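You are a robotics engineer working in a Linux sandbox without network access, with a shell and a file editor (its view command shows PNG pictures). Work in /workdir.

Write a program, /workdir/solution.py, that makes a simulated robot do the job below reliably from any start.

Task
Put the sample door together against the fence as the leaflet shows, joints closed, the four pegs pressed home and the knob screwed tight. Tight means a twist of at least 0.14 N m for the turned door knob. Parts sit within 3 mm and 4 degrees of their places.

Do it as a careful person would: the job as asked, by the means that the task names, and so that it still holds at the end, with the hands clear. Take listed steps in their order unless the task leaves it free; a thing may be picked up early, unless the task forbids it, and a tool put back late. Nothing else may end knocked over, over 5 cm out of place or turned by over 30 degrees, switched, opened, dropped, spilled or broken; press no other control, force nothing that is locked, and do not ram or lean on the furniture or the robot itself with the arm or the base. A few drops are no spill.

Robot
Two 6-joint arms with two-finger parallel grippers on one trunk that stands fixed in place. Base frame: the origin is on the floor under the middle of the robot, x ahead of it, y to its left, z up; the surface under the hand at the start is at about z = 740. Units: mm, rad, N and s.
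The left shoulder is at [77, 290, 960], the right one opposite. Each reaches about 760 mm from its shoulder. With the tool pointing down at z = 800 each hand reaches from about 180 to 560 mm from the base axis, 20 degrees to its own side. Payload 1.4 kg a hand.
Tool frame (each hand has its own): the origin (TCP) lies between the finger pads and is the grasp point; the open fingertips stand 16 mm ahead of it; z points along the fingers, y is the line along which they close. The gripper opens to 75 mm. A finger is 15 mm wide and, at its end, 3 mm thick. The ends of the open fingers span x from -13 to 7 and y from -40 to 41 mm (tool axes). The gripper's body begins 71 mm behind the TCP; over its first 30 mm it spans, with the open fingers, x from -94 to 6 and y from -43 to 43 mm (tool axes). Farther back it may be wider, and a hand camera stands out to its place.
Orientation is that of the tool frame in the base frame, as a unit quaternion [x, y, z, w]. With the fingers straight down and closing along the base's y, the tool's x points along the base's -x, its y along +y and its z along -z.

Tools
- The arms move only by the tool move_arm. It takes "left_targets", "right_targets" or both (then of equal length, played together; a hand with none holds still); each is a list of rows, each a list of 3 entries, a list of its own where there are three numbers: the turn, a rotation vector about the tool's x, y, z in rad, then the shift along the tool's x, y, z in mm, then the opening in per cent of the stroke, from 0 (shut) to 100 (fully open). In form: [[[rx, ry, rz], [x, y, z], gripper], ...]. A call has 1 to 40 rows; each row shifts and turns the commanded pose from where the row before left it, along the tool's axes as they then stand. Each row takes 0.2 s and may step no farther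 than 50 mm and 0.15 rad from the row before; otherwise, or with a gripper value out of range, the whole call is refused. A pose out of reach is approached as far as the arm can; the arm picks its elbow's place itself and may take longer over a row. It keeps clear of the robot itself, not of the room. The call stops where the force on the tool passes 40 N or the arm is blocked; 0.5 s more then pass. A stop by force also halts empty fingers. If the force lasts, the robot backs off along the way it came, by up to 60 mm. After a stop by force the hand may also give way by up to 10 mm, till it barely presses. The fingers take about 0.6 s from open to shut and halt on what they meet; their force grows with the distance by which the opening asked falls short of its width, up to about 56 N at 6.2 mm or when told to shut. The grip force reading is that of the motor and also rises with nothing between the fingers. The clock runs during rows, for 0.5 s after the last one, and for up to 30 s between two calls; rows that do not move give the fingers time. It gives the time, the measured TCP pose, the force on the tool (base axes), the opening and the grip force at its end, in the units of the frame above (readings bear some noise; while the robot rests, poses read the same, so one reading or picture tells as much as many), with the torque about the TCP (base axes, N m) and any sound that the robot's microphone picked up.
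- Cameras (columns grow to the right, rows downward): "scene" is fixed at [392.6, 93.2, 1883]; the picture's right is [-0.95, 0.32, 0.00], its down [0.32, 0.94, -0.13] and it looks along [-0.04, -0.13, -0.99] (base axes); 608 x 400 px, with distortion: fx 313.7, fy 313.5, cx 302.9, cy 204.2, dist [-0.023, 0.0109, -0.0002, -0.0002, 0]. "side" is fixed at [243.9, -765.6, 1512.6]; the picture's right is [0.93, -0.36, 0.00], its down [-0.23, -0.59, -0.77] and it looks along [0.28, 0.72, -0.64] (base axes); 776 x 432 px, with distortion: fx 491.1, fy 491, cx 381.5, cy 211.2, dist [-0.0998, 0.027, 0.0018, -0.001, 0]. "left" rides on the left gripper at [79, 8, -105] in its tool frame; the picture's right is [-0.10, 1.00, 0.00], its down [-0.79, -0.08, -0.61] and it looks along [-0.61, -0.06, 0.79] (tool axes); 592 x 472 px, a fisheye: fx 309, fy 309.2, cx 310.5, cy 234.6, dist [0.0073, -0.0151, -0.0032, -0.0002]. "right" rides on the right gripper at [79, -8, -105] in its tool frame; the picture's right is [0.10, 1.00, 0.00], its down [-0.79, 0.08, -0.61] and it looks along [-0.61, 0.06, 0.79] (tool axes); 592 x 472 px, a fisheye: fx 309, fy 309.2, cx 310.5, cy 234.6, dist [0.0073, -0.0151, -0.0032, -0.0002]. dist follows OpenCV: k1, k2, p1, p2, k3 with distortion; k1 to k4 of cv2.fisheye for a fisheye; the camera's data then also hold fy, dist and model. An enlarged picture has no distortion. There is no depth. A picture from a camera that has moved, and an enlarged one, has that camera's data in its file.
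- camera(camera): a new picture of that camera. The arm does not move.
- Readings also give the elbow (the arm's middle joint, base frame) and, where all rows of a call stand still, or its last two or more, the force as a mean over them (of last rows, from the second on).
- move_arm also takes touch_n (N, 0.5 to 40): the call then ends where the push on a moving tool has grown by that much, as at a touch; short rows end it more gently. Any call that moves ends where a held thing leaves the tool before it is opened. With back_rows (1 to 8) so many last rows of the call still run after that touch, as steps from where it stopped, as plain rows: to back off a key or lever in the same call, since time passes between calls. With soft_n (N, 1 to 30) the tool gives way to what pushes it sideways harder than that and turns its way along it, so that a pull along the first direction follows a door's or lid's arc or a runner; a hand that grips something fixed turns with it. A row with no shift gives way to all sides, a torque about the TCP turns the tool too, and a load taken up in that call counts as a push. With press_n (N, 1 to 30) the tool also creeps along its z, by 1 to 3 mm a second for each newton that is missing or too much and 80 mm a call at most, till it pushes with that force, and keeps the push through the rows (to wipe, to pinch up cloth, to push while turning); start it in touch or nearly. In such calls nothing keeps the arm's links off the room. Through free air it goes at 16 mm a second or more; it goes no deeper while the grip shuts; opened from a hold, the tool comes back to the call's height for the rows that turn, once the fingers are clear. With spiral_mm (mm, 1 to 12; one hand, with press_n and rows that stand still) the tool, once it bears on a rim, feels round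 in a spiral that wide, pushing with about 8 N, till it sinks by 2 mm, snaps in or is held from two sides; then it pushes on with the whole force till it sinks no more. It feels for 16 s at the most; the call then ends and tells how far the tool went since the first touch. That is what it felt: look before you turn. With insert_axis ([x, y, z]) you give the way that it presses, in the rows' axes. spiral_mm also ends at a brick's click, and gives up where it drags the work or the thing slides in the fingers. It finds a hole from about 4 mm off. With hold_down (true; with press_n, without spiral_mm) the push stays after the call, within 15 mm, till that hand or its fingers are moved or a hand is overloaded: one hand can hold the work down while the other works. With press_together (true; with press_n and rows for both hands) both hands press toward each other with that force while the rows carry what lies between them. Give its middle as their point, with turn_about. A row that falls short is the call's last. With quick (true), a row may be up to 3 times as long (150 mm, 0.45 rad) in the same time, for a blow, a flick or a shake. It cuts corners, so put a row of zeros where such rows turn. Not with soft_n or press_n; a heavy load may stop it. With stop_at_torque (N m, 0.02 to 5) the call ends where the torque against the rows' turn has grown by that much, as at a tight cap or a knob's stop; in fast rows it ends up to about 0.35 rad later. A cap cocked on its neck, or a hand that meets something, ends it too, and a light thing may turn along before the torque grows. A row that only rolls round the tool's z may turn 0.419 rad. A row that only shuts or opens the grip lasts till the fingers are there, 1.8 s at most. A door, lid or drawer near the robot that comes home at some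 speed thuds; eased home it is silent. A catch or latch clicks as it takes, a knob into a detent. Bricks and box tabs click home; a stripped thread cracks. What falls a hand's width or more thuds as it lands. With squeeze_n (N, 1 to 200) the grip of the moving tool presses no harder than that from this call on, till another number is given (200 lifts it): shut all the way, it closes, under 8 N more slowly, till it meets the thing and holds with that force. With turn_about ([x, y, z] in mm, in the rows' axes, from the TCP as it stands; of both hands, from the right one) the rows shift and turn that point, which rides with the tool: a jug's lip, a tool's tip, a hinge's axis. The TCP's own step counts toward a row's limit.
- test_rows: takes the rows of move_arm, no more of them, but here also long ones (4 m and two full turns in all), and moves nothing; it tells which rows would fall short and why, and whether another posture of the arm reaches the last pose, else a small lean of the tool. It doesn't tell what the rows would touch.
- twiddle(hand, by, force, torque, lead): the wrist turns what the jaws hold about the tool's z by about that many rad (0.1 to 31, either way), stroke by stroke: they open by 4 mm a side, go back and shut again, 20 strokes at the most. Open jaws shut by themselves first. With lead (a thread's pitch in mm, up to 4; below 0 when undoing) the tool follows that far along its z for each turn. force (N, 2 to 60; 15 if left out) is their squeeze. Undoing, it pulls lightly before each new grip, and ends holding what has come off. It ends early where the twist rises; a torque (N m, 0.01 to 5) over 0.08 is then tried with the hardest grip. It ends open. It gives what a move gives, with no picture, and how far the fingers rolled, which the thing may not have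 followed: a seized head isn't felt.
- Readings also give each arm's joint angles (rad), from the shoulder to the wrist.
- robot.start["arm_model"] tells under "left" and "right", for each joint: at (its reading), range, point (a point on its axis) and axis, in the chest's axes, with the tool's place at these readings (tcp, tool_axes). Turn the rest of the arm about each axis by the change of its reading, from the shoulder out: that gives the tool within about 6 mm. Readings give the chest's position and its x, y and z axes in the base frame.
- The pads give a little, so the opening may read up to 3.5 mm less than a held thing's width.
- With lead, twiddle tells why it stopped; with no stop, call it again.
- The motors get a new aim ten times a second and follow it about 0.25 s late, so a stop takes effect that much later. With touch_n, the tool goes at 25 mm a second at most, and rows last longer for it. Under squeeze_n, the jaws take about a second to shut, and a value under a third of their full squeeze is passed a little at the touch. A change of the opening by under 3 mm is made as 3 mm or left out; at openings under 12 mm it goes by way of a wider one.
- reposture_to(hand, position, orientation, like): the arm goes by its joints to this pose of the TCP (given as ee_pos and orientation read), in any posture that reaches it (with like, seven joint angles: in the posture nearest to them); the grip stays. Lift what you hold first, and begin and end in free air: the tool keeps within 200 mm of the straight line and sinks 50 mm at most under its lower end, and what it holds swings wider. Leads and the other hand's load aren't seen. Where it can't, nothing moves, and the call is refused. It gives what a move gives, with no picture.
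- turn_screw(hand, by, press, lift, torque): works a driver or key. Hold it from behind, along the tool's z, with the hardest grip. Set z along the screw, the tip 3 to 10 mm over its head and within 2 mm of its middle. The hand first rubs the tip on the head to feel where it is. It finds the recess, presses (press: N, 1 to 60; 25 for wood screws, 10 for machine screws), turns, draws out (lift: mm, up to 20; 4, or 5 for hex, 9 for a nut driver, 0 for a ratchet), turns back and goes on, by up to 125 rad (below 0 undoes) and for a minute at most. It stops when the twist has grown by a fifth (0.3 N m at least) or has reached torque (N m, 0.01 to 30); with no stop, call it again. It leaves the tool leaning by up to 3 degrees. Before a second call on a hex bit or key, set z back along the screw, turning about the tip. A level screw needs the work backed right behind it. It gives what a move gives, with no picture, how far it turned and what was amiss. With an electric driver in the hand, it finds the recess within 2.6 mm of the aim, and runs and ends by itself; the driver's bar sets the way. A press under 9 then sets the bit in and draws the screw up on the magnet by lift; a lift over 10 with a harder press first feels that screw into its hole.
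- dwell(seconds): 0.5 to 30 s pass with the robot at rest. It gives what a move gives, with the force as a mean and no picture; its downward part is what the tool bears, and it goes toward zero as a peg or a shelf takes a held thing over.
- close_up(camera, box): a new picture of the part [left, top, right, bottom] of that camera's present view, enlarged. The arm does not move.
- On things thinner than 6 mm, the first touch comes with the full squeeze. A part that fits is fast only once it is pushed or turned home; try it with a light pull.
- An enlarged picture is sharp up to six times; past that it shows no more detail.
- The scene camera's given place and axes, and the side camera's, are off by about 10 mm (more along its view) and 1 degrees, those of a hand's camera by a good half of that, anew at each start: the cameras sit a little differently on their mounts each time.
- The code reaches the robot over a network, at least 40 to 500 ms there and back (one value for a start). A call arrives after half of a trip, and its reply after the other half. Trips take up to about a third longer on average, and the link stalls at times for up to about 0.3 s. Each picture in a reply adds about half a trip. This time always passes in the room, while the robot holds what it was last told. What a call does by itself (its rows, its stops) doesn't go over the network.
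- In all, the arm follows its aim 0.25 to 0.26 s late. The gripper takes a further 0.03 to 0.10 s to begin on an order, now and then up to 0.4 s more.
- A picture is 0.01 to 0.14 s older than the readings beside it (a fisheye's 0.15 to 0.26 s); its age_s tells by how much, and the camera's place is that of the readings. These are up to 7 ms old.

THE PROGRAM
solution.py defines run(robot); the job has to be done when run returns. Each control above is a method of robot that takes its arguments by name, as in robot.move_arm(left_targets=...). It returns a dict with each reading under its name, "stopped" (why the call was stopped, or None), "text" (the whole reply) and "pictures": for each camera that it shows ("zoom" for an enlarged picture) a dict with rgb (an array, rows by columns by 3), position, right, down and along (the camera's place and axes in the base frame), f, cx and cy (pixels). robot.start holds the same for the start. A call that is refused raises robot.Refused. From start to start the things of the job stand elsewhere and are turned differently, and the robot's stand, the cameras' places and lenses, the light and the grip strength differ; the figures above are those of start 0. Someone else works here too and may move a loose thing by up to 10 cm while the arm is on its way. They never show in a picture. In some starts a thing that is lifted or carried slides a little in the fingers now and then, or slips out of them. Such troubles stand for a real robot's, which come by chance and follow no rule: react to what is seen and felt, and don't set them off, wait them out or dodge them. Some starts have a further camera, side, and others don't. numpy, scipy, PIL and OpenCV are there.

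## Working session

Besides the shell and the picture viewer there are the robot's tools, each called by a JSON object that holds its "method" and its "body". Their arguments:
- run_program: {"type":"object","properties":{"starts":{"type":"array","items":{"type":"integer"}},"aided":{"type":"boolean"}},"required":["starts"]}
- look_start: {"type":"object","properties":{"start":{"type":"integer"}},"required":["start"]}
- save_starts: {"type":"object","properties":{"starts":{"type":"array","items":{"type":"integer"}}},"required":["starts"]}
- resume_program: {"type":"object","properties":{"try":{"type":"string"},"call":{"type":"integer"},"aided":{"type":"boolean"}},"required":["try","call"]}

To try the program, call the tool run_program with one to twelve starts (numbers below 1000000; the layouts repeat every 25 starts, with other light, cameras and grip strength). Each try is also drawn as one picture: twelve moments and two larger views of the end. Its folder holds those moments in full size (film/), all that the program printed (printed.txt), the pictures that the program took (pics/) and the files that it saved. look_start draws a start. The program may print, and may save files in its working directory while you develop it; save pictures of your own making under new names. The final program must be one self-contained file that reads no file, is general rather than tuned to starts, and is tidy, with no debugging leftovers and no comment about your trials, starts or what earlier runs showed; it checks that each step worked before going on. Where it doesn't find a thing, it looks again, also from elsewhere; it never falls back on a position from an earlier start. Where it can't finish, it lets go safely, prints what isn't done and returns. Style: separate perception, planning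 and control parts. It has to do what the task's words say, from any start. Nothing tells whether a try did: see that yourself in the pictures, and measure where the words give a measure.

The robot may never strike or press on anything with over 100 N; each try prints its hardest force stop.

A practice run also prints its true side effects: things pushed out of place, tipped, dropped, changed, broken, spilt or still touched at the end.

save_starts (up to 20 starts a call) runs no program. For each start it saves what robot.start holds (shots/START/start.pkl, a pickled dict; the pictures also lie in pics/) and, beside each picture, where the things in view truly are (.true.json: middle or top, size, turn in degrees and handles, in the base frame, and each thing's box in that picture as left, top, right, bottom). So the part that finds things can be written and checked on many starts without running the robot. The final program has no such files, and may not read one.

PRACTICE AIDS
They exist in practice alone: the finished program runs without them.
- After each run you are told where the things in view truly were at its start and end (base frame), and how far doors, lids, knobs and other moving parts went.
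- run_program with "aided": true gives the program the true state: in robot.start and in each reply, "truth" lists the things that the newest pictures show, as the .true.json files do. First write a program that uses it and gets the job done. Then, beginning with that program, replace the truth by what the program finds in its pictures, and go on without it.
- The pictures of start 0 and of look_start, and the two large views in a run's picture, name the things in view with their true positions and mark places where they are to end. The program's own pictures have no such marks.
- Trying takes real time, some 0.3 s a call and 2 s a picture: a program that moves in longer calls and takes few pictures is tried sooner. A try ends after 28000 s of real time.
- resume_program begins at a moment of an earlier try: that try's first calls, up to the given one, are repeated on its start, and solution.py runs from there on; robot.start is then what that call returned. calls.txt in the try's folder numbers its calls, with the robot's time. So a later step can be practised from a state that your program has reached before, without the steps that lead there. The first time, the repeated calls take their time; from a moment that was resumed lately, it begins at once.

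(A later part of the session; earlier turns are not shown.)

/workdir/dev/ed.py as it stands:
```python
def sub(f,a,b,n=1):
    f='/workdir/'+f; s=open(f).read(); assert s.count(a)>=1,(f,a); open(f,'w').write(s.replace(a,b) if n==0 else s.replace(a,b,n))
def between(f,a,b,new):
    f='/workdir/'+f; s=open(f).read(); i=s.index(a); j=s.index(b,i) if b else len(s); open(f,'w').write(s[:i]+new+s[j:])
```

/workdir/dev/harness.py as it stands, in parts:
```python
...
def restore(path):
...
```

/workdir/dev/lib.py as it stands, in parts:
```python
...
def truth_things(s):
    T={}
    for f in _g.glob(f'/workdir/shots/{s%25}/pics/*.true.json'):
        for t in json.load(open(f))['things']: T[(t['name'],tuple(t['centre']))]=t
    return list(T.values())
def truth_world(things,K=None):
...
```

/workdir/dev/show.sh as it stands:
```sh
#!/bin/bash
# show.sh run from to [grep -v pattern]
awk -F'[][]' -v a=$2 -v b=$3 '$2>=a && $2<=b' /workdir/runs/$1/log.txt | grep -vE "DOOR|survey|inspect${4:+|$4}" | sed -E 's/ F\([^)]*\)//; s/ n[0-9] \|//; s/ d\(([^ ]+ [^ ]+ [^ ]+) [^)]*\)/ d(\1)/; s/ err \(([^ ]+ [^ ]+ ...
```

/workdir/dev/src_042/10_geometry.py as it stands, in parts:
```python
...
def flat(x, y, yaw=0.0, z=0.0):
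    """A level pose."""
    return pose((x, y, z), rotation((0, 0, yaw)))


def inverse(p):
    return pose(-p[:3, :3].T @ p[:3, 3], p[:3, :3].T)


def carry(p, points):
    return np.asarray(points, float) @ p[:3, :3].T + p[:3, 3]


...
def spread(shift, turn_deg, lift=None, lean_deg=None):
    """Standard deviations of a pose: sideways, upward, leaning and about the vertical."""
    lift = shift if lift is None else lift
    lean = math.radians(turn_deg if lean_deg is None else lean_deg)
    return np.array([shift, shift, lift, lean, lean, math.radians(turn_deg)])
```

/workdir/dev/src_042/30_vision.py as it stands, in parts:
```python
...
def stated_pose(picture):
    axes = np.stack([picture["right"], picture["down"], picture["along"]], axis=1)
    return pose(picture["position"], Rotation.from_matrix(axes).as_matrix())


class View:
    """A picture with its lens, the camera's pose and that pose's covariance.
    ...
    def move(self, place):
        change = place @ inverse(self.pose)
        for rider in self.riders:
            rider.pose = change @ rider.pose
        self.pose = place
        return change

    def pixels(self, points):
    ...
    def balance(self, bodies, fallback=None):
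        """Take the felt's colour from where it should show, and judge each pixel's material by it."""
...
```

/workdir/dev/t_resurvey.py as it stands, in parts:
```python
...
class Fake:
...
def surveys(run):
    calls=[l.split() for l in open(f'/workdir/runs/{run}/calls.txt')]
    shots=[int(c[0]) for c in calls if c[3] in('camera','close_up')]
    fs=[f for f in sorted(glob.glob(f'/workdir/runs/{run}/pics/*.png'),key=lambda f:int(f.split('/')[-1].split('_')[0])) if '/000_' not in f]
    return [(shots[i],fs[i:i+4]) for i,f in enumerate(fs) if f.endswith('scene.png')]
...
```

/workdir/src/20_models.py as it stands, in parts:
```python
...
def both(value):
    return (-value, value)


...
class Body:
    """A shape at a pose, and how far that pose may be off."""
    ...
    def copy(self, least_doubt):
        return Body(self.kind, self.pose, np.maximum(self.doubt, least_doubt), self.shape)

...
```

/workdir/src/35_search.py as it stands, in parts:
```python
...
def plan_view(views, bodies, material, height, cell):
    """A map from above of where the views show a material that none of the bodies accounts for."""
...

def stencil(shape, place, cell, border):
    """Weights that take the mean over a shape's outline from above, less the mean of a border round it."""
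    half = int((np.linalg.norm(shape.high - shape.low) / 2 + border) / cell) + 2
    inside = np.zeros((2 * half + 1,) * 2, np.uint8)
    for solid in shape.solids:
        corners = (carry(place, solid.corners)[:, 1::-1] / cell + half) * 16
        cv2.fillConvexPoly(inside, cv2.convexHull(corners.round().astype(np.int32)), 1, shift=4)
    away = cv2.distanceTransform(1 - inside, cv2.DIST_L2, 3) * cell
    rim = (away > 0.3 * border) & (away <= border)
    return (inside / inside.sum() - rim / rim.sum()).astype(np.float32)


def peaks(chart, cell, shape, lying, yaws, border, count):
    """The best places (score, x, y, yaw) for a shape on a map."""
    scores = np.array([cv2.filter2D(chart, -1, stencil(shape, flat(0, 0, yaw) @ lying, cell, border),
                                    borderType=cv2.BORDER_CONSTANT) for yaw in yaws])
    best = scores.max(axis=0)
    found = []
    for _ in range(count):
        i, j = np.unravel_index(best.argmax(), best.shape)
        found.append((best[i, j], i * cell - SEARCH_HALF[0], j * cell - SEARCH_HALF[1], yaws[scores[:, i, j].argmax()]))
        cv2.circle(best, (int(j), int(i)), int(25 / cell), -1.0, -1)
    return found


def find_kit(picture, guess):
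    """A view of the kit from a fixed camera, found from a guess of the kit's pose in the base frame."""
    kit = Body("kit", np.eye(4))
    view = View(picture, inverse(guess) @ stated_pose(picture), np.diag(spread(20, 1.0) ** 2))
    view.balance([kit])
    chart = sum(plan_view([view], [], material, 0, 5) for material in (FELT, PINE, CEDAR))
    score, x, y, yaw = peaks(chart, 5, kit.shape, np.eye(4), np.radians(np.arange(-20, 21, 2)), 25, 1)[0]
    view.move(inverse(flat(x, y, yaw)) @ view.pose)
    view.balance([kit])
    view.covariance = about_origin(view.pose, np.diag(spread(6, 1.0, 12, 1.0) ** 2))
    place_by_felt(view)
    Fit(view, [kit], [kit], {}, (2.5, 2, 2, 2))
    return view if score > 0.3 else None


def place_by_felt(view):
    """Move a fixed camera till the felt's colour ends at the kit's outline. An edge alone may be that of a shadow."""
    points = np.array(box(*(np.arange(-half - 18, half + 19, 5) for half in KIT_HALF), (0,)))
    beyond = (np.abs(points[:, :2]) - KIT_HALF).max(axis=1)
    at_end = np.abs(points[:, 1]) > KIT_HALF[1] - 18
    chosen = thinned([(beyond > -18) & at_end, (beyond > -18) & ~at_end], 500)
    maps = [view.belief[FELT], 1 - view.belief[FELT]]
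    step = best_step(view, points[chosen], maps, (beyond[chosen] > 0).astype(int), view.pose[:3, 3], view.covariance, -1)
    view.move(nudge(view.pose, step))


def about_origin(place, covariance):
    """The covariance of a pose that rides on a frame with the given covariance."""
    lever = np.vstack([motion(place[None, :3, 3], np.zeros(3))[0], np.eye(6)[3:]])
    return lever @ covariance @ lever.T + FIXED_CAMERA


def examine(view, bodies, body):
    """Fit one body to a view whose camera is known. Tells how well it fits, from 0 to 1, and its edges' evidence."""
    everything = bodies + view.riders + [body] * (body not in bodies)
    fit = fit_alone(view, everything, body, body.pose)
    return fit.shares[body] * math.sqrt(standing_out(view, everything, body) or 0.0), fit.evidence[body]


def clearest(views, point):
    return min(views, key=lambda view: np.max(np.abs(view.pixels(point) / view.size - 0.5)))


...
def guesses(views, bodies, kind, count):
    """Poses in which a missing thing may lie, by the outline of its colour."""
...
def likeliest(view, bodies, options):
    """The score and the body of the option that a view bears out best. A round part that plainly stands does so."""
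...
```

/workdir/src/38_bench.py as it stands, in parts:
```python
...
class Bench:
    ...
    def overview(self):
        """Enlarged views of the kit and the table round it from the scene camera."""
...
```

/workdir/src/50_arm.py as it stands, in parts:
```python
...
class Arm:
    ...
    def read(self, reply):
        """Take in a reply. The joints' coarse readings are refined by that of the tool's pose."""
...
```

View /tmp/ch.png

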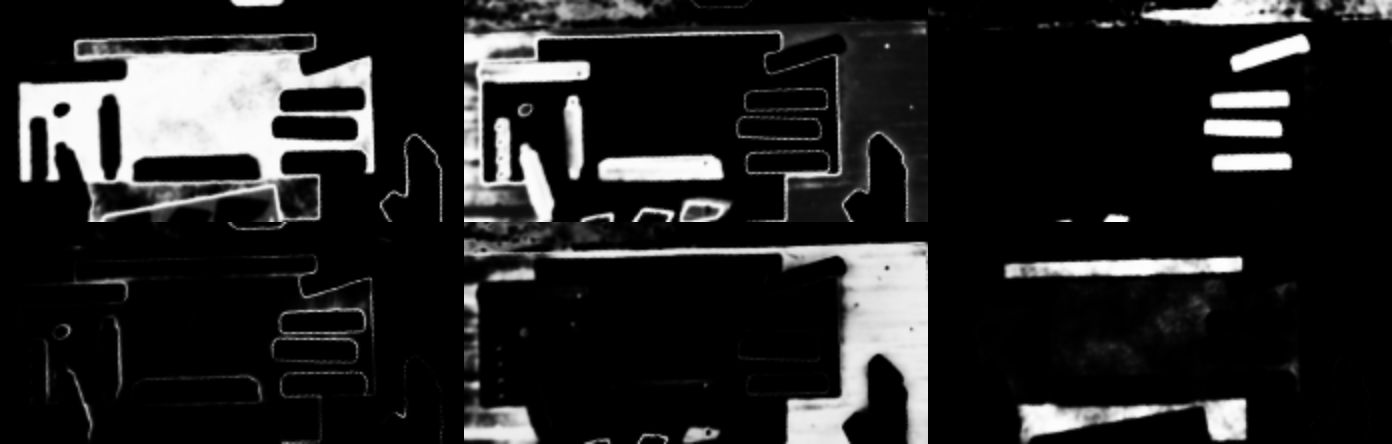

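```bash
cd /workdir && cat > dev/t_kit.py <<'EOF'
"""coarse kit search on recorded scene pictures, for several weights of the wood charts"""
import sys; sys.path.insert(0,'/workdir/dev')
from lib import *
import glob,multiprocessing as mp
def load(f):
    d=json.load(open(f[:-4]+'.json')); d['rgb']=cv2.imread(f)[...,::-1].copy(); return d
def variant(pic,w):
    kit=Body('kit',np.eye(4))
    view=View(pic,inverse(LIKELY_KIT)@stated_pose(pic),np.diag(spread(20,1.0)**2)); view.balance([kit])
    chart=sum(k*plan_view([view],[],m,0,5) for m,k in ((FELT,1),(PINE,w[0]),(CEDAR,w[1])))
    score,x,y,yaw=peaks(chart,5,kit.shape,np.eye(4),np.radians(np.arange(-20,21,2)),25,1)[0]
    view.move(inverse(flat(x,y,yaw))@view.pose); coarse=stated_pose(pic)@inverse(view.pose)
    view.balance([kit]); view.covariance=about_origin(view.pose,np.diag(spread(6,1.0,12,1.0)**2))
    place_by_felt(view); fit=Fit(view,[kit],[kit],{},(2.5,2,2,2))
    return score,coarse,view.pose,fit.share
def one(f):
    pic=load(f); R=[variant(pic,w) for w in ((1,1),(.3,1),(0,1),(0,0))]
    best=max(R,key=lambda r:r[3]); K=stated_pose(pic)@inverse(best[2]); eye=stated_pose(pic)[:3,3]
    K0=eye+(K[:3,3]-eye)*(eye[2]-757)/(eye[2]-K[2,3])
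    return f,[(r[0],np.linalg.norm((r[1][:3,3]-K0)[:2]),np.abs(View(pic,r[2],None).pixels(np.array(box(both(147),both(430),(0,)),float))-View(pic,best[2],None).pixels(np.array(box(both(147),both(430),(0,)),float))).max(),r[3]) for r in R]
if __name__=='__main__':
    fs=[]
    for d in sorted(glob.glob('/workdir/runs/0*')):
        s=[f for f in sorted(glob.glob(d+'/pics/*scene.png')) if '000_' not in f]
        if int(d.split('/')[-1][:3]) in (31,37,39,41,42,43,50) and s: fs+=[s[0],s[-1]]
    with mp.Pool(2) as p: out=p.map(one,fs)
    A=np.array([o[1] for o in out]); print(len(out))
    for i in range(A.shape[1]): print('score min %.2f  coarse med %.0f 95%% %.0f max %.0f  px>1.5: %d max %.1f share min %.2f med %.2f'%(A[:,i,0].min(),np.median(A[:,i,1]),np.percentile(A[:,i,1],95),A[:,i,1].max(),(A[:,i,2]>1.5).sum(),A[:,i,2].max(),A[:,i,3].min(),np.median(A[:,i,3])))
    for f,r in out:
        if max(x[2] for x in r)>1.5: print(f[14:],np.round(r,2).tolist())
EOF
time python3 dev/t_kit.py
```

```text
156
score min 0.43  coarse med 5 95% 8 max 74  px>1.5: 2 max 25.1 share min 0.27 med 0.61
score min 0.47  coarse med 5 95% 10 max 58  px>1.5: 1 max 22.2 share min 0.34 med 0.61
score min 0.52  coarse med 7 95% 16 max 63  px>1.5: 2 max 30.0 share min 0.16 med 0.61
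score min 0.46  coarse med 7 95% 30 max 53  px>1.5: 44 max 30.4 share min 0.15 med 0.59
037_start102/pics/004_scene.png [[0.68, 8.96, 0.03, 0.56], [0.63, 3.14, 0.0, 0.56], [0.62, 3.14, 0.0, 0.56], [0.51, 23.68, 8.04, 0.33]]
037_start103/pics/004_scene.png [[0.68, 7.46, 0.05, 0.52], [0.6, 7.46, 0.05, 0.52], [0.58, 10.19, 0.0, 0.52], [0.52, 27.23, 6.4, 0.27]]
037_start104/pics/004_scene.png [[0.7, 3.87, 0.0, 0.59], [0.62, 3.87, 0.0, 0.59], [0.59, 8.86, 0.06, 0.59], [0.49, 24.27, 15.84, 0.22]]
037_start108/pics/004_scene.png [[0.72, 5.56, 0.0, 0.61], [0.61, 5.56, 0.0, 0.61], [0.56, 8.56, 0.05, 0.61], [0.51, 15.77, 5.38, 0.41]]
037_start113/pics/004_scene.png [[0.64, 3.18, 0.14, 0.53], [0.59, 3.18, 0.14, 0.53], [0.58, 8.16, 0.0, 0.54], [0.56, 23.59, 7.53, 0.22]]
037_start119/pics/004_scene.png [[0.67, 3.49, 0.0, 0.61], [0.62, 6.39, 0.03, 0.61], [0.61, 6.39, 0.03, 0.61], [0.49, 51.18, 25.41, 0.31]]
037_start123/pics/004_scene.png [[0.55, 6.81, 0.02, 0.54], [0.54, 6.81, 0.02, 0.54], [0.54, 11.52, 0.0, 0.55], [0.49, 38.98, 25.4, 0.18]]
039_start104/pics/004_scene.png [[0.7, 3.93, 0.0, 0.59], [0.62, 3.93, 0.0, 0.59], [0.59, 8.91, 0.05, 0.59], [0.49, 24.31, 15.73, 0.22]]
039_start108/pics/004_scene.png [[0.72, 5.4, 0.05, 0.6], [0.61, 5.4, 0.05, 0.6], [0.56, 8.31, 0.0, 0.61], [0.51, 15.8, 5.38, 0.4]]
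039_start207/pics/004_scene.png [[0.71, 4.05, 0.19, 0.52], [0.6, 8.74, 0.11, 0.51], [0.55, 11.03, 0.0, 0.57], [0.47, 28.66, 21.35, 0.2]]
039_start210/pics/004_scene.png [[0.59, 6.64, 1.2, 0.56], [0.55, 13.06, 0.0, 0.64], [0.55, 13.06, 0.0, 0.64], [0.46, 27.1, 21.32, 0.2]]
039_start210/pics/231_scene.png [[0.59, 11.28, 1.05, 0.64], [0.56, 11.18, 1.05, 0.63], [0.55, 13.14, 0.0, 0.68], [0.47, 27.29, 21.43, 0.19]]
039_start216/pics/004_scene.png [[0.65, 7.38, 0.05, 0.53], [0.58, 7.38, 0.05, 0.53], [0.56, 14.16, 0.0, 0.54], [0.52, 22.64, 19.66, 0.21]]
039_start218/pics/004_scene.png [[0.74, 0.56, 0.0, 0.57], [0.63, 4.62, 0.15, 0.57], [0.58, 6.51, 0.2, 0.56], [0.5, 25.18, 23.47, 0.17]]
039_start221/pics/004_scene.png [[0.69, 4.77, 0.01, 0.63], [0.59, 4.77, 0.01, 0.63], [0.56, 9.64, 0.0, 0.64], [0.47, 24.56, 9.11, 0.3]]
039_start221/pics/136_scene.png [[0.69, 4.52, 0.21, 0.63], [0.6, 4.52, 0.21, 0.63], [0.57, 9.32, 0.0, 0.64], [0.48, 24.22, 8.3, 0.29]]
039_start224/pics/004_scene.png [[0.7, 5.54, 0.02, 0.55], [0.6, 4.43, 0.0, 0.56], [0.58, 9.31, 0.01, 0.56], [0.51, 30.45, 30.27, 0.17]]
039_start224/pics/144_scene.png [[0.7, 5.46, 0.03, 0.56], [0.61, 4.48, 0.01, 0.57], [0.58, 9.34, 0.0, 0.57], [0.52, 30.42, 29.35, 0.17]]
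041_start207/pics/004_scene.png [[0.71, 4.77, 0.13, 0.53], [0.6, 9.5, 0.0, 0.59], [0.55, 11.69, 0.32, 0.57], [0.47, 29.4, 21.52, 0.2]]
041_start207/pics/004_scene.png [[0.71, 4.77, 0.13, 0.53], [0.6, 9.5, 0.0, 0.59], [0.55, 11.69, 0.32, 0.57], [0.47, 29.4, 21.52, 0.2]]
041_start210/pics/004_scene.png [[0.59, 6.69, 1.24, 0.57], [0.55, 13.15, 0.0, 0.64], [0.55, 13.15, 0.0, 0.64], [0.47, 27.15, 21.33, 0.2]]
041_start221/pics/004_scene.png [[0.69, 4.82, 0.0, 0.63], [0.59, 4.82, 0.0, 0.63], [0.56, 9.68, 0.01, 0.63], [0.47, 24.6, 9.04, 0.31]]
041_start224/pics/004_scene.png [[0.7, 5.58, 0.02, 0.56], [0.6, 4.43, 0.01, 0.56], [0.58, 9.32, 0.0, 0.56], [0.51, 30.48, 30.37, 0.16]]
041_start305/pics/004_scene.png [[0.69, 5.59, 0.05, 0.58], [0.6, 5.59, 0.05, 0.58], [0.57, 9.17, 0.0, 0.59], [0.52, 24.88, 15.88, 0.21]]
041_start308/pics/004_scene.png [[0.71, 0.79, 0.0, 0.6], [0.59, 0.79, 0.0, 0.6], [0.55, 36.64, 30.04, 0.16], [0.51, 15.01, 9.76, 0.25]]
041_start312/pics/004_scene.png [[0.54, 4.22, 0.0, 0.52], [0.57, 5.7, 0.03, 0.52], [0.59, 9.92, 0.03, 0.52], [0.51, 24.11, 21.49, 0.19]]
042_start401/pics/004_scene.png [[0.67, 6.97, 0.0, 0.58], [0.58, 6.97, 0.0, 0.58], [0.55, 6.97, 0.0, 0.58], [0.52, 21.46, 6.09, 0.36]]
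042_start402/pics/004_scene.png [[0.67, 5.18, 0.0, 0.56], [0.61, 5.18, 0.0, 0.56], [0.59, 4.85, 0.25, 0.53], [0.5, 25.17, 6.96, 0.32]]
042_start407/pics/004_scene.png [[0.65, 6.47, 0.0, 0.54], [0.57, 6.47, 0.0, 0.54], [0.55, 20.2, 0.7, 0.53], [0.48, 25.47, 5.97, 0.32]]
042_start409/pics/004_scene.png [[0.66, 8.19, 0.0, 0.62], [0.58, 7.18, 0.01, 0.62], [0.56, 7.94, 0.03, 0.62], [0.47, 52.89, 21.17, 0.36]]
042_start410/pics/004_scene.png [[0.68, 4.73, 0.02, 0.57], [0.62, 6.64, 0.0, 0.57], [0.6, 6.64, 0.0, 0.57], [0.49, 51.62, 20.78, 0.44]]
042_start412/pics/004_scene.png [[0.68, 3.67, 0.05, 0.55], [0.65, 7.55, 0.06, 0.55], [0.65, 10.66, 0.0, 0.56], [0.54, 26.91, 23.1, 0.16]]
043_start503/pics/004_scene.png [[0.64, 3.16, 0.0, 0.58], [0.58, 4.4, 0.01, 0.58], [0.56, 19.65, 0.05, 0.57], [0.5, 23.0, 22.73, 0.15]]
043_start505/pics/563_scene.png [[0.68, 4.67, 0.0, 0.52], [0.6, 6.3, 0.05, 0.52], [0.57, 11.19, 0.03, 0.52], [0.51, 24.63, 16.49, 0.24]]
043_start508/pics/004_scene.png [[0.71, 1.83, 0.01, 0.6], [0.61, 6.77, 0.0, 0.6], [0.57, 6.77, 0.0, 0.6], [0.52, 14.34, 4.91, 0.43]]
043_start524/pics/004_scene.png [[0.74, 3.27, 0.02, 0.59], [0.62, 8.27, 0.0, 0.59], [0.57, 8.27, 0.0, 0.59], [0.49, 25.15, 20.97, 0.18]]
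050_start604/pics/004_scene.png [[0.73, 7.0, 0.0, 0.58], [0.65, 7.0, 0.0, 0.58], [0.61, 7.3, 0.04, 0.58], [0.5, 26.77, 25.03, 0.18]]
050_start605/pics/004_scene.png [[0.44, 73.57, 25.13, 0.27], [0.48, 58.5, 22.24, 0.34], [0.52, 62.54, 22.27, 0.34], [0.49, 6.51, 0.0, 0.48]]
050_start605/pics/151_scene.png [[0.43, 55.07, 19.45, 0.29], [0.47, 12.09, 0.03, 0.53], [0.52, 16.04, 0.0, 0.54], [0.49, 51.04, 14.04, 0.48]]
050_start607/pics/004_scene.png [[0.71, 3.36, 0.44, 0.59], [0.61, 3.36, 0.44, 0.59], [0.57, 9.49, 0.0, 0.6], [0.49, 23.33, 23.33, 0.2]]
050_start609/pics/004_scene.png [[0.74, 1.17, 0.01, 0.63], [0.63, 6.13, 0.0, 0.63], [0.59, 4.79, 0.02, 0.63], [0.48, 26.12, 8.12, 0.32]]
050_start610/pics/115_scene.png [[0.74, 2.96, 0.32, 0.56], [0.67, 7.75, 0.0, 0.62], [0.64, 7.75, 0.0, 0.62], [0.53, 27.67, 29.75, 0.16]]
050_start612/pics/004_scene.png [[0.67, 7.84, 0.01, 0.58], [0.64, 7.84, 0.01, 0.58], [0.63, 10.9, 0.0, 0.58], [0.53, 27.19, 22.79, 0.17]]
050_start614/pics/004_scene.png [[0.71, 3.74, 0.03, 0.54], [0.6, 7.78, 0.02, 0.54], [0.55, 7.41, 0.0, 0.54], [0.48, 27.23, 20.68, 0.19]]
050_start619/pics/004_scene.png [[0.66, 5.26, 0.0, 0.62], [0.62, 5.26, 0.0, 0.62], [0.6, 5.26, 0.0, 0.62], [0.5, 25.73, 21.25, 0.17]]
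real	2m47.919s
user	5m25.890s
sys	0m5.507s
```

```bash
cd /workdir && cat > /tmp/e2.py <<'EOF'
import sys; sys.path.insert(0,'/workdir/dev')
from ed import *
sub('src/35_search.py','''    """Weights that take the mean over a shape's outline from above, less the mean of a border round it."""''',
'''    """Weights that take the mean over a shape from above, as far in as a border is wide, less that of the border round it."""''')
sub('src/35_search.py','''    rim = (away > 0.3 * border) & (away <= border)
    return (inside / inside.sum() - rim / rim.sum()).astype(np.float32)''','''    rim = (away > 0.3 * border) & (away <= border)
    if shape is SHAPES["kit"]:
        inside &= cv2.distanceTransform(inside, cv2.DIST_L2, 3) * cell <= border
    return (inside / inside.sum() - rim / rim.sum()).astype(np.float32)''')
EOF
python3 /tmp/e2.py; python3 - <<'EOF'
import re
s=open('/workdir/dev/t_kit.py').read()
s=s.replace("chart=sum(k*plan_view([view],[],m,0,5) for m,k in ((FELT,1),(PINE,w[0]),(CEDAR,w[1])))","chart=sum(k*plan_view([view],[],m,0,5) for m,k in ((FELT,1),(PINE,w[0]),(CEDAR,w[1])))")
s=s.replace("np.radians(np.arange(-20,21,2)),25,1)","np.radians(np.arange(-20,21,w[3])),w[2],1)")
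s=s.replace("((1,1),(.3,1),(0,1),(0,0))","((0,0,25,2),(0,0,20,1),(.3,.3,25,2),(.5,.5,20,1))")
s=s.replace("if max(x[2] for x in r)>1.5:","if max(x[2] for x in r)>1.5 and (n:=globals().get('n',0)+1)<12:")
open('/workdir/dev/t_kit.py','w').write(s)
EOF
time python3 dev/t_kit.py
```

```text
156
score min 0.30  coarse med 5 95% 60 max 64  px>1.5: 26 max 23.7 share min 0.19 med 0.60
score min 0.29  coarse med 6 95% 60 max 64  px>1.5: 29 max 23.8 share min 0.19 med 0.60
score min 0.30  coarse med 4 95% 8 max 57  px>1.5: 1 max 14.5 share min 0.42 med 0.61
score min 0.29  coarse med 3 95% 9 max 16  px>1.5: 0 max 1.5 share min 0.42 med 0.61
037_start102/pics/004_scene.png [[0.4, 6.89, 0.06, 0.56], [0.38, 58.55, 18.32, 0.48], [0.45, 4.13, 0.02, 0.56], [0.49, 4.45, 0.0, 0.56]]
037_start103/pics/004_scene.png [[0.37, 62.18, 22.75, 0.44], [0.37, 62.18, 22.75, 0.44], [0.45, 3.28, 0.05, 0.52], [0.49, 3.28, 0.0, 0.52]]
037_start104/pics/004_scene.png [[0.37, 58.85, 12.89, 0.49], [0.39, 58.85, 12.89, 0.49], [0.45, 3.87, 0.0, 0.59], [0.49, 3.87, 0.0, 0.59]]
039_start104/pics/004_scene.png [[0.37, 58.9, 12.9, 0.49], [0.39, 58.9, 12.9, 0.49], [0.45, 3.93, 0.0, 0.59], [0.49, 3.93, 0.0, 0.59]]
039_start207/pics/004_scene.png [[0.34, 31.15, 18.93, 0.2], [0.34, 31.94, 18.93, 0.2], [0.37, 2.71, 1.17, 0.54], [0.41, 8.47, 0.0, 0.59]]
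039_start210/pics/004_scene.png [[0.34, 60.1, 18.46, 0.28], [0.36, 60.18, 18.45, 0.28], [0.35, 5.14, 0.0, 0.56], [0.37, 5.14, 0.18, 0.56]]
039_start210/pics/231_scene.png [[0.33, 1.11, 0.0, 0.63], [0.31, 64.45, 21.58, 0.27], [0.37, 1.11, 0.0, 0.63], [0.38, 4.41, 0.24, 0.63]]
039_start216/pics/004_scene.png [[0.32, 14.54, 9.86, 0.21], [0.32, 60.02, 14.92, 0.28], [0.38, 7.75, 0.08, 0.53], [0.42, 3.46, 0.0, 0.53]]
039_start218/pics/004_scene.png [[0.38, 60.58, 23.66, 0.25], [0.37, 60.4, 23.82, 0.26], [0.45, 0.56, 0.0, 0.57], [0.49, 0.56, 0.0, 0.57]]
039_start221/pics/004_scene.png [[0.38, 59.57, 19.26, 0.37], [0.4, 59.51, 19.26, 0.36], [0.41, 3.26, 0.0, 0.63], [0.46, 1.85, 0.03, 0.63]]
039_start221/pics/136_scene.png [[0.37, 3.38, 0.03, 0.63], [0.38, 59.54, 19.25, 0.36], [0.44, 3.38, 0.03, 0.63], [0.48, 1.72, 0.0, 0.63]]
real	3m11.688s
user	6m9.344s
sys	0m8.402s
```

```bash
cd /workdir && cat > /tmp/e3.py <<'EOF'
import sys; sys.path.insert(0,'/workdir/dev')
from ed import *
s=open('src/35_search.py').read()
a=s.index('def stencil('); b=s.index('def place_by_felt(')
s=s[:a]+'''def stencil(shape, place, cell, border):
    """Weights that take the mean just inside a shape's outline from above, less the mean of a border round it."""
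    half = int((np.linalg.norm(shape.high - shape.low) / 2 + border) / cell) + 2
    inside = np.zeros((2 * half + 1,) * 2, np.uint8)
    for solid in shape.solids:
        corners = (carry(place, solid.corners)[:, 1::-1] / cell + half) * 16
        cv2.fillConvexPoly(inside, cv2.convexHull(corners.round().astype(np.int32)), 1, shift=4)
    away, within = (cv2.distanceTransform(area, cv2.DIST_L2, 3) * cell for area in (1 - inside, inside))
    rim, band = (away > 0.3 * border) & (away <= border), (within > 0) & (within <= 20)
    return (band / band.sum() - rim / rim.sum()).astype(np.float32)


'''+s[s.index('def peaks('):s.index('def find_kit(')]+'''def find_kit(picture, guess):
    """A view of the kit from a fixed camera, found from a guess of the kit's pose in the base frame; None if it isn't there."""
    kit, camera = Body("kit", np.eye(4)), inverse(guess) @ stated_pose(picture)
    rough = View(picture, camera, None)
    rough.balance([kit])
    chart = sum(weight * plan_view([rough], [], material, 0, 5) for material, weight in ((FELT, 1), (PINE, 0.5), (CEDAR, 0.5)))
    rated = []
    for score, x, y, yaw in peaks(chart, 5, kit.shape, np.eye(4), np.radians(np.arange(-15, 16)), 20, 4):
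        place = inverse(flat(x, y, yaw)) @ camera
        view = View(picture, place, about_origin(place, np.diag(spread(6, 1.0, 12, 1.0) ** 2)))
        view.balance([kit])
        place_by_felt(view)
        rated.append((score + Fit(view, [kit], [kit], {}, (2.5, 2, 2, 2)).share, view))
    score, view = max(rated, key=lambda pair: pair[0])
    return view if score > 0.5 else None


'''+s[b:]
open('src/35_search.py','w').write(s)
EOF
python3 /tmp/e3.py; cat > dev/t_kit.py <<'EOF'
"""find_kit on recorded scene pictures: best hypothesis and its margin over the best distinct one"""
import sys; sys.path.insert(0,'/workdir/dev')
import lib
from lib import *
import glob,multiprocessing as mp,builtins
def load(f):
    d=json.load(open(f[:-4]+'.json')); d['rgb']=cv2.imread(f)[...,::-1].copy(); return d
def one(f):
    pic=load(f); keep=[]
    def mx(*a,**k):
        if 'key' in k and isinstance(a[0],list) and isinstance(a[0][0],tuple) and isinstance(a[0][0][1],View): keep.extend(a[0])
        return builtins.max(*a,**k)
    find_kit.__globals__['max']=mx
    t=time.time(); view=find_kit(pic,LIKELY_KIT); t=time.time()-t
    C=np.array(box(both(147),both(430),(0,)),float); s=sorted(keep,key=lambda p:-p[0])
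    other=[p[0] for p in s if np.abs(p[1].pixels(C)-s[0][1].pixels(C)).max()>2]
    n=int(f.split('start')[1].split('/')[0]) if 'runs' in f else int(f.split('/')[3]); K,_=truth_world(truth_things(n))
    e=np.abs(View(pic,inverse(K)@stated_pose(pic),None).pixels(C)-s[0][1].pixels(C)).max()
    return f,s[0][0],s[0][0]-(other+[0])[0],e,t
if __name__=='__main__':
    fs=[]
    for d in sorted(glob.glob('/workdir/runs/0*')):
        s=[f for f in sorted(glob.glob(d+'/pics/*scene.png')) if '000_' not in f]
        if int(d.split('/')[-1][:3]) in (31,37,39,41,42,43,50) and s: fs+=sorted({s[0],s[-1]})
    with mp.Pool(2) as p: out=p.map(one,fs)
    for i,name in ((1,'score'),(2,'margin')): print(name,[(o[0][14:31],round(o[i],2)) for o in sorted(out,key=lambda o:o[i])[:6]])
    print('px off stated',[(o[0][14:31],round(o[3],1)) for o in sorted(out,key=lambda o:-o[3])[:8]],'time',np.mean([o[4] for o in out]))
EOF
time python3 dev/t_kit.py
```

```text
score [('050_start605/pics', np.float64(0.82)), ('043_start516/pics', np.float64(0.87)), ('050_start605/pics', np.float64(0.88)), ('041_start312/pics', np.float64(0.93)), ('031_start3/pics/0', np.float64(0.93)), ('039_start210/pics', np.float64(0.93))]
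margin [('050_start605/pics', np.float64(0.05)), ('050_start605/pics', np.float64(0.1)), ('031_start3/pics/5', np.float64(0.13)), ('039_start216/pics', np.float64(0.19)), ('039_start216/pics', np.float64(0.2)), ('042_start402/pics', np.float64(0.2))]
px off stated [('039_start112/pics', np.float64(16.9)), ('037_start112/pics', np.float64(16.9)), ('037_start112/pics', np.float64(16.7)), ('039_start112/pics', np.float64(16.7)), ('037_start115/pics', np.float64(16.6)), ('037_start115/pics', np.float64(16.5)), ('031_start12/pics/', np.float64(16.4)), ('031_start12/pics/', np.float64(16.4))] time 1.9988420520509993
real	2m38.345s
user	5m6.264s
sys	0m5.307s
```

```bash
cd /workdir && grep -n "DROP" runs/050_start620/log.txt; W=200 dev/show.sh 050_start620 520 575 "settle|release"; grep survey runs/050_start620/log.txt | tail -9 | head -3 | cut -c1-600
```

```text
489:[459] DROP peg (43.1 -278.2 51.0 -2.4 0.2)
546:[516] DROP peg (85.8 -324.7 53.3 -7.2 0.3)
562:[536] DROP peg (114.9 -203.0 52.7 6.1 0.3)
[521] swing r (-280 -474.4 231.2 -60.2 3) e(0.3 -0.9 2.6)
[525] fetch peg right grip (-13.3 0 36.9 0 45) open 24 final True
[526] swing r (106 -372.8 67.9 -11.3 45) e(-0.3 3.3 -3.5)
[527] look #124 r (106.4 -375.4 71.8 -11.3 45.3) sh 0.80/292 d(0.1 0.6 0.3) peg (118.9 -375.3 2 0 0) 0.87/78 T(0.1 0.3 -0.5 90 0)
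[529] line (105.8 -372.7 60.9 -11.3 45) e(0.3 0.7 0)
[530] look #125 r (105.5 -373.5 61.1 -11.2 45.1) sh 0.79/302 d(0.1 -0.1 0.3) peg (119 -375.3 2 0.1 0) 0.78/76 T(0 0.3 -0.5 90 0)
[531] line (105.9 -372.7 38.9 -11.3 45) e(-0.4 -0.1 -0.6)
[533] look #126 r (107 -372.7 39.5 -11.1 45.1) sh 0.72/229 d(0 -0.2 0) peg (119 -375.1 2 -11.3 0.1) 0.73/22 T(0 0.1 0.5 91 0)
[533] pick peg opening 6.7 force 55.1
[534] line (107 -372.7 59.5 -11.1 45.1) e(0.7 0.3 0.7) load (118.3 -375.5 21.3 -11.3 0.1)
[535] line (106.3 -373 89.5 -11.1 45.1) e(0 0.1 0.3) load (118.2 -375.5 51.7 -11.3 0.3)
[536] DROP peg (114.9 -203 52.7 6.1 0.3)
[538] swing TROUBLE injected: the held thing left the tool
[541] swing r (-280.2 -474.3 231 -60.4 3.1) e(-1.8 0.5 1.3)
[545] fetch peg right grip (-14.1 0 32.2 0 51) open 24 final False
[546] swing r (-218.9 -526.4 68.3 -90 39) e(0.7 -0.5 1)
[547] look #127 r (-218.2 -526 67.6 -89.6 39) sh 0.48/572 d(1.5 -0.1 0.3) peg (-219.2 -494.2 -13 -90.6 90) 0.54/119 T(261.4 233.7 30 102 0)
[547] fetch peg right grip (-11.5 6.7 36.9 -30 45) open 24 final True
[548] swing r (-222.7 -498.5 67.9 -83.5 45) e(2 2.4 1.2)
[549] look TROUBLE the kit doesn't show as expected in the right camera
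[552] swing r (-280.2 -474.3 231.3 -60.5 3.1) e(-0.1 -2.3 0)
[556] fetch peg right grip (-11.5 6.7 36.9 -30 45) open 24 final True
[557] swing r (-222.7 -498.5 67.9 -83.5 45) e(1.4 1.6 0.1)
[558] look TROUBLE the kit doesn't show as expected in the right camera
[561] swing r (-280.3 -474.2 231.8 -60.5 3.2) e(-1.4 -0.8 1.4)
[565] fetch peg right grip (-11.5 6.7 36.9 -30 45) open 24 final True
[566] swing r (-222.7 -498.5 67.9 -83.5 45) e(0.7 1.8 0.2)
[567] look TROUBLE the kit doesn't show as expected in the right camera
[570] swing r (-280.3 -474.2 231.8 -60.5 3.2) e(0.2 -2.3 0.6)
[574] fetch peg right grip (-11.5 6.7 36.9 -30 45) open 24 final True
[575] swing r (-222.7 -498.5 67.9 -83.5 45) e(0.7 0.8 0.8)
[468] survey grooved(113.8 -0.1 -0.0 -0.7 0.0) peg(43.0 -375.2 2.0 -0.0 0.0) peg(81.0 -375.3 2.0 0.0 0.0) peg(119.1 -375.3 2.0 0.0 0.0) knob(-45.6 -391.3 0.0 -0.0 0.0) rail(21.5 -110.0 -0.0 -0.7 0.0) rail(24.2 112.0 -0.0 179.3 0.0) board(76.8 0.3 -0.0 -0.7 0.0) board(40.8 0.8 -0.0 -0.7 0.0) board(4.8 1.2 -0.0 -0.7 0.0) board(-31.2 1.6 -0.0 -0.7 0.0) tongued(-69.4 0.7 0.0 -0.0 0.0)
[525] survey grooved(113.2 0.3 -0.0 -0.2 0.0) peg(119.1 -375.4 2.0 0.0 0.0) knob(-45.8 -391.4 0.0 -0.0 0.0) rail(21.7 -110.3 -0.0 -0.2 0.0) rail(22.6 111.7 -0.1 179.8 0.0) board(76.2 0.4 -0.0 -0.2 0.0) board(40.2 0.6 -0.0 -0.2 0.0) board(4.2 0.7 -0.0 -0.2 0.0) board(-31.8 0.9 -0.0 -0.2 0.0) tongued(-69.4 0.7 0.0 -0.0 0.0) peg(106.7 -109.7 3.0 0.0 0.0)
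[545] survey grooved(113.2 0.3 -0.0 -0.2 0.0) knob(-45.8 -391.4 0.0 -0.0 0.0) rail(21.7 -110.3 -0.0 -0.2 0.0) rail(22.6 111.7 -0.1 179.8 0.0) board(76.2 0.4 -0.0 -0.2 0.0) board(40.2 0.6 -0.0 -0.2 0.0) board(4.2 0.7 -0.0 -0.2 0.0) board(-31.8 0.9 -0.0 -0.2 0.0) tongued(-69.4 0.7 0.0 -0.0 0.0) peg(106.7 -109.7 3.0 0.0 0.0) peg(-218.9 -494.1 -13.0 -90.0 90.0)
```

```bash
cd /workdir && python3 dev/t_survey.py 050_start605; cat dev/piclist.py | head -20; python3 dev/piclist.py 050_start620 0 99999 | awk '$0 ~ /zoom|scene/' | sed -n '14,20p'; cat dev/t_resurvey.py
```

```text
050_start605  n13 med [0.8 0.1] worst to [1.5 0.4] z15 f900 22s
import sys,glob
run=sys.argv[1]; calls=[l.split() for l in open(f'/workdir/runs/{run}/calls.txt')]
pics=[f for f in sorted(glob.glob(f'/workdir/runs/{run}/pics/*.png'),key=lambda f:int(f.split('/')[-1].split('_')[0])) if '/000_' not in f]
cc=[c for c in calls if c[3] in('camera','close_up')]
a,b=float(sys.argv[2]),float(sys.argv[3])
print(' '.join(f"{c[0]}@{c[1]}:{p.split('/')[-1][:-4]}" for c,p in zip(cc,pics) if a<=float(c[1])<=b))
"""replay every later survey of a harness run from the checkpoint nearest before/after it"""
import sys; sys.path.insert(0,'/workdir/dev')
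from replay import *
import multiprocessing as mp
class Fake:
    def __init__(s,files): s.f=list(files)
    def camera(s,camera): return {'pictures':{'scene':load(s.f.pop(0))}}
    def close_up(s,camera,box): return {'pictures':{'zoom':load(s.f.pop(0))}}
def surveys(run):
    calls=[l.split() for l in open(f'/workdir/runs/{run}/calls.txt')]
    shots=[int(c[0]) for c in calls if c[3] in('camera','close_up')]
    fs=[f for f in sorted(glob.glob(f'/workdir/runs/{run}/pics/*.png'),key=lambda f:int(f.split('/')[-1].split('_')[0])) if '/000_' not in f]
    return [(shots[i],fs[i:i+4]) for i,f in enumerate(fs) if f.endswith('scene.png')]
def one(run):
    cps=sorted(int(re.findall(r'cp_(\d+)',f)[0]) for f in glob.glob(f'/workdir/runs/{run}/cp_*.pkl')); out=[]
    for call,fs in surveys(run)[1:]:
        cp=min([c for c in cps if c>call],default=cps[-1]); j=restore(f'{run}/cp_{cp}.pkl'); b=j.bench; b.robot=Fake(fs)
        before={p:p.pose for p in b.parts}; n=len(b.built_in); sc=[]
        ex=lib.examine
        def spy(v,bs,body):
            r=ex(v,bs,body)
            if body.kind=='frame': sc.append(f'{r[0]:.2f}{ps(body.pose)}')
            return r
        lib.examine=spy; t=time.time(); b.survey(); lib.examine=ex
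        ch=[f'{p.kind[:5]}'+(f'moved{es(gap(before[p],p.pose))}' if p in before else f'new{ps(p.pose)}') for p in b.parts if p not in before or np.abs(gap(before[p],p.pose)).max()>1e-6]+[f'{p.kind[:5]}gone{ps(p.pose)}' for p in before if p not in b.parts]
        out.append(f'{run} @{call} built {n}>{len(b.built_in)} {sc} {ch} {time.time()-t:.0f}s')
    return '\n'.join(out)
if __name__=='__main__':
    with mp.Pool(2) as p:
        for l in p.imap(one,sys.argv[1:]): print(l,flush=True)
```

View /workdir/runs/050_start620/v127.jpg

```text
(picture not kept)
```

```bash
cd /workdir && cat > dev/t_pegs.py <<'EOF'
"""replay one later survey and list the candidates for a round part:  t_pegs.py RUN CALL [kind]"""
import sys; sys.path.insert(0,'/workdir/dev')
from t_resurvey import *
def at(run,call,cp=None):
    cps=sorted(int(re.findall(r'cp_(\d+)',f)[0]) for f in glob.glob(f'/workdir/runs/{run}/cp_*.pkl'))
    c,fs=min(surveys(run),key=lambda s:abs(s[0]+3-call)); j=restore(f'{run}/cp_{cp or min([x for x in cps if x>c],default=cps[-1])}.pkl'); j.bench.robot=Fake(fs)
    return j,j.bench.overview()
if __name__=='__main__':
    run,call=sys.argv[1],int(sys.argv[2]); kind=(sys.argv+['peg'])[3]
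    j,views=at(run,call); b=j.bench
    b.parts=[p for p in b.parts if p.kind!=kind or p in b.built_in]
    for o in guesses(views,b.bodies,kind,8):
        view=clearest(views,o[0].middle); s,body=likeliest(view,b.bodies,o)
        print(f'{s:.2f}',v(body.middle),ps(body.pose),'upright %.2f'%examine(view,b.bodies,o[0])[0])
    ims=[cv2.cvtColor(x.rgb.astype(np.uint8),cv2.COLOR_RGB2BGR) for x in views[:2]]
    ch=plan_view(views,b.bodies,WALNUT,4,1.5); ims.append(cv2.cvtColor((255*ch[:,:480]).astype(np.uint8),cv2.COLOR_GRAY2BGR))
    cv2.imwrite('/tmp/pg.png',np.hstack([cv2.copyMakeBorder(i,0,max(k.shape[0] for k in ims)-i.shape[0],0,4,0) for i in ims]))
EOF
python3 dev/t_pegs.py 050_start620 545
```

```text
0.33 (-219.7 -128.5 -13.0) (-219.6 -146.0 -13.0 90.1 90.0) upright 0.13
0.40 (-218.9 -511.7 -13.0) (-219.0 -494.2 -13.0 -89.9 90.0) upright 0.44
0.22 (-239.5 -466.9 -13.0) (-245.5 -450.5 -13.0 -70.0 90.0) upright 0.12
0.11 (-269.0 173.5 -13.0) (-285.7 168.1 -13.0 18.0 90.0) upright 0.00
0.26 (-219.5 184.4 -13.0) (-219.7 166.9 -13.0 89.4 90.0) upright 0.11
0.24 (10.6 441.1 -13.0) (-6.9 441.3 -13.0 -0.9 90.0) upright 0.04
0.21 (-106.1 441.4 -13.0) (-88.6 441.3 -13.0 179.9 90.0) upright 0.12
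0.24 (-219.3 221.7 -13.0) (-219.4 204.2 -13.0 89.7 90.0) upright 0.14
```

View /tmp/pg.png

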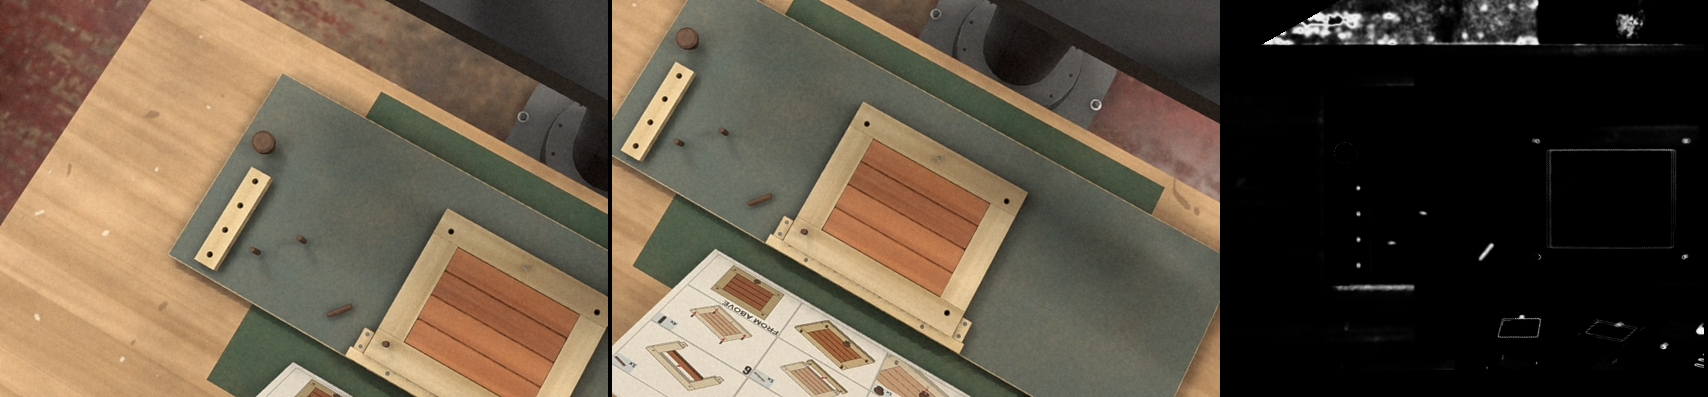

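```bash
cd /workdir && grep -n "DROP" runs/050_start610/log.txt; W=200 dev/show.sh 050_start610 22 52 "settle"; grep survey runs/050_start610/log.txt | head -4 | sed 's/peg([^)]*)//g; s/board([^)]*)//g' | cut -c1-400; ls runs/050_start610/*.jpg | tail -8
```

```text
23:[23] DROP rail (20.2 -212.3 50.3 -0.0 0.2)
[22] line (40.9 -277.8 72.1 -0.4 10.8) e(0.8 -0.7 -2.4) load (41.2 -277.3 54.5 -0.7 0.9)
[23] DROP rail (20.2 -212.3 50.3 0 0.2)
[25] swing TROUBLE injected: the held thing left the tool
[28] swing r (-325.9 -457 228.1 -59.4 2.1) e(2.8 -2.3 1.5)
[32] fetch rail right grip (-1.5 0 19.9 0 10) open 54 final True
[33] swing r (23.4 -216.9 67.9 0 10) e(-2.2 0.6 -0.7)
[34] look #7 r (25.2 -219 67.5 -0.3 10.1) sh 0.81/1258 d(-0.4 -1.5 -1.1) rail (23.6 -214.3 0 0 0) 0.41/155 T(-2.6 0.3 18 0 0)
[37] swing r (-325.7 -457.9 228.8 -59.5 1.9) e(0 -0.1 0.9)
[41] fetch rail right grip (-1.5 0 19.9 0 10) open 54 final True
[42] swing r (22 -214.3 67.9 0 10) e(-1 2.1 -1.2)
[43] look #8 r (23.2 -216.2 69.1 -0.5 10.3) sh 0.80/1294 d(0.1 0.2 0.1) rail (23.2 -214.6 0 0 0) 0.39/192 T(-2.2 0.6 18 0 0) LOW rail(23 -215)0.39/192
[46] swing r (-325.8 -458 228.8 -59.5 1.9) e(-1.1 -0.8 0.5)
[50] fetch rail right grip (-1.5 0 19.9 0 10) open 54 final True
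[51] swing r (21.6 -214.6 67.9 0 10) e(-0.8 2.6 -0.2)
[52] look #9 r (22.5 -217.2 67.9 -0.3 10) sh 0.79/1310 d(0 0 -0.1) rail (23.2 -214.3 0 0 0) 0.40/220 T(-2.2 0.3 18 0 0)
[6] survey grooved(112.0 0.0 0.0 0.0 0.0)     tongued(-123.2 -351.8 0.0 -2.4 0.0) rail(40.4 -205.1 0.0 0.1 0.0) rail(40.4 -280.3 0.0 0.1 0.0)     knob(-40.7 -414.2 -0.0 0.0 0.0)
[32] survey grooved(111.8 0.3 -0.0 0.1 0.0)     tongued(-123.9 -351.6 0.0 -2.3 0.0)     knob(-41.8 -413.6 -0.0 0.0 0.0) rail(25.0 -216.9 0.0 0.0 0.0)
[41] survey grooved(111.9 0.3 0.0 0.1 0.0)     tongued(-123.9 -351.6 0.0 -2.3 0.0)     knob(-41.8 -413.6 -0.0 0.0 0.0) rail(23.6 -214.3 0.0 -0.0 0.0)
[50] survey grooved(112.0 0.4 0.0 0.1 0.0)     tongued(-123.9 -351.6 0.0 -2.3 0.0)     knob(-41.8 -413.6 -0.0 0.0 0.0) rail(23.2 -214.6 0.0 0.0 0.0)
runs/050_start610/v007.jpg
runs/050_start610/v008.jpg
runs/050_start610/v009.jpg
runs/050_start610/v010.jpg
runs/050_start610/v011.jpg
runs/050_start610/v012.jpg
runs/050_start610/v013.jpg
runs/050_start610/v014.jpg
```

View /workdir/runs/050_start610/v008.jpg

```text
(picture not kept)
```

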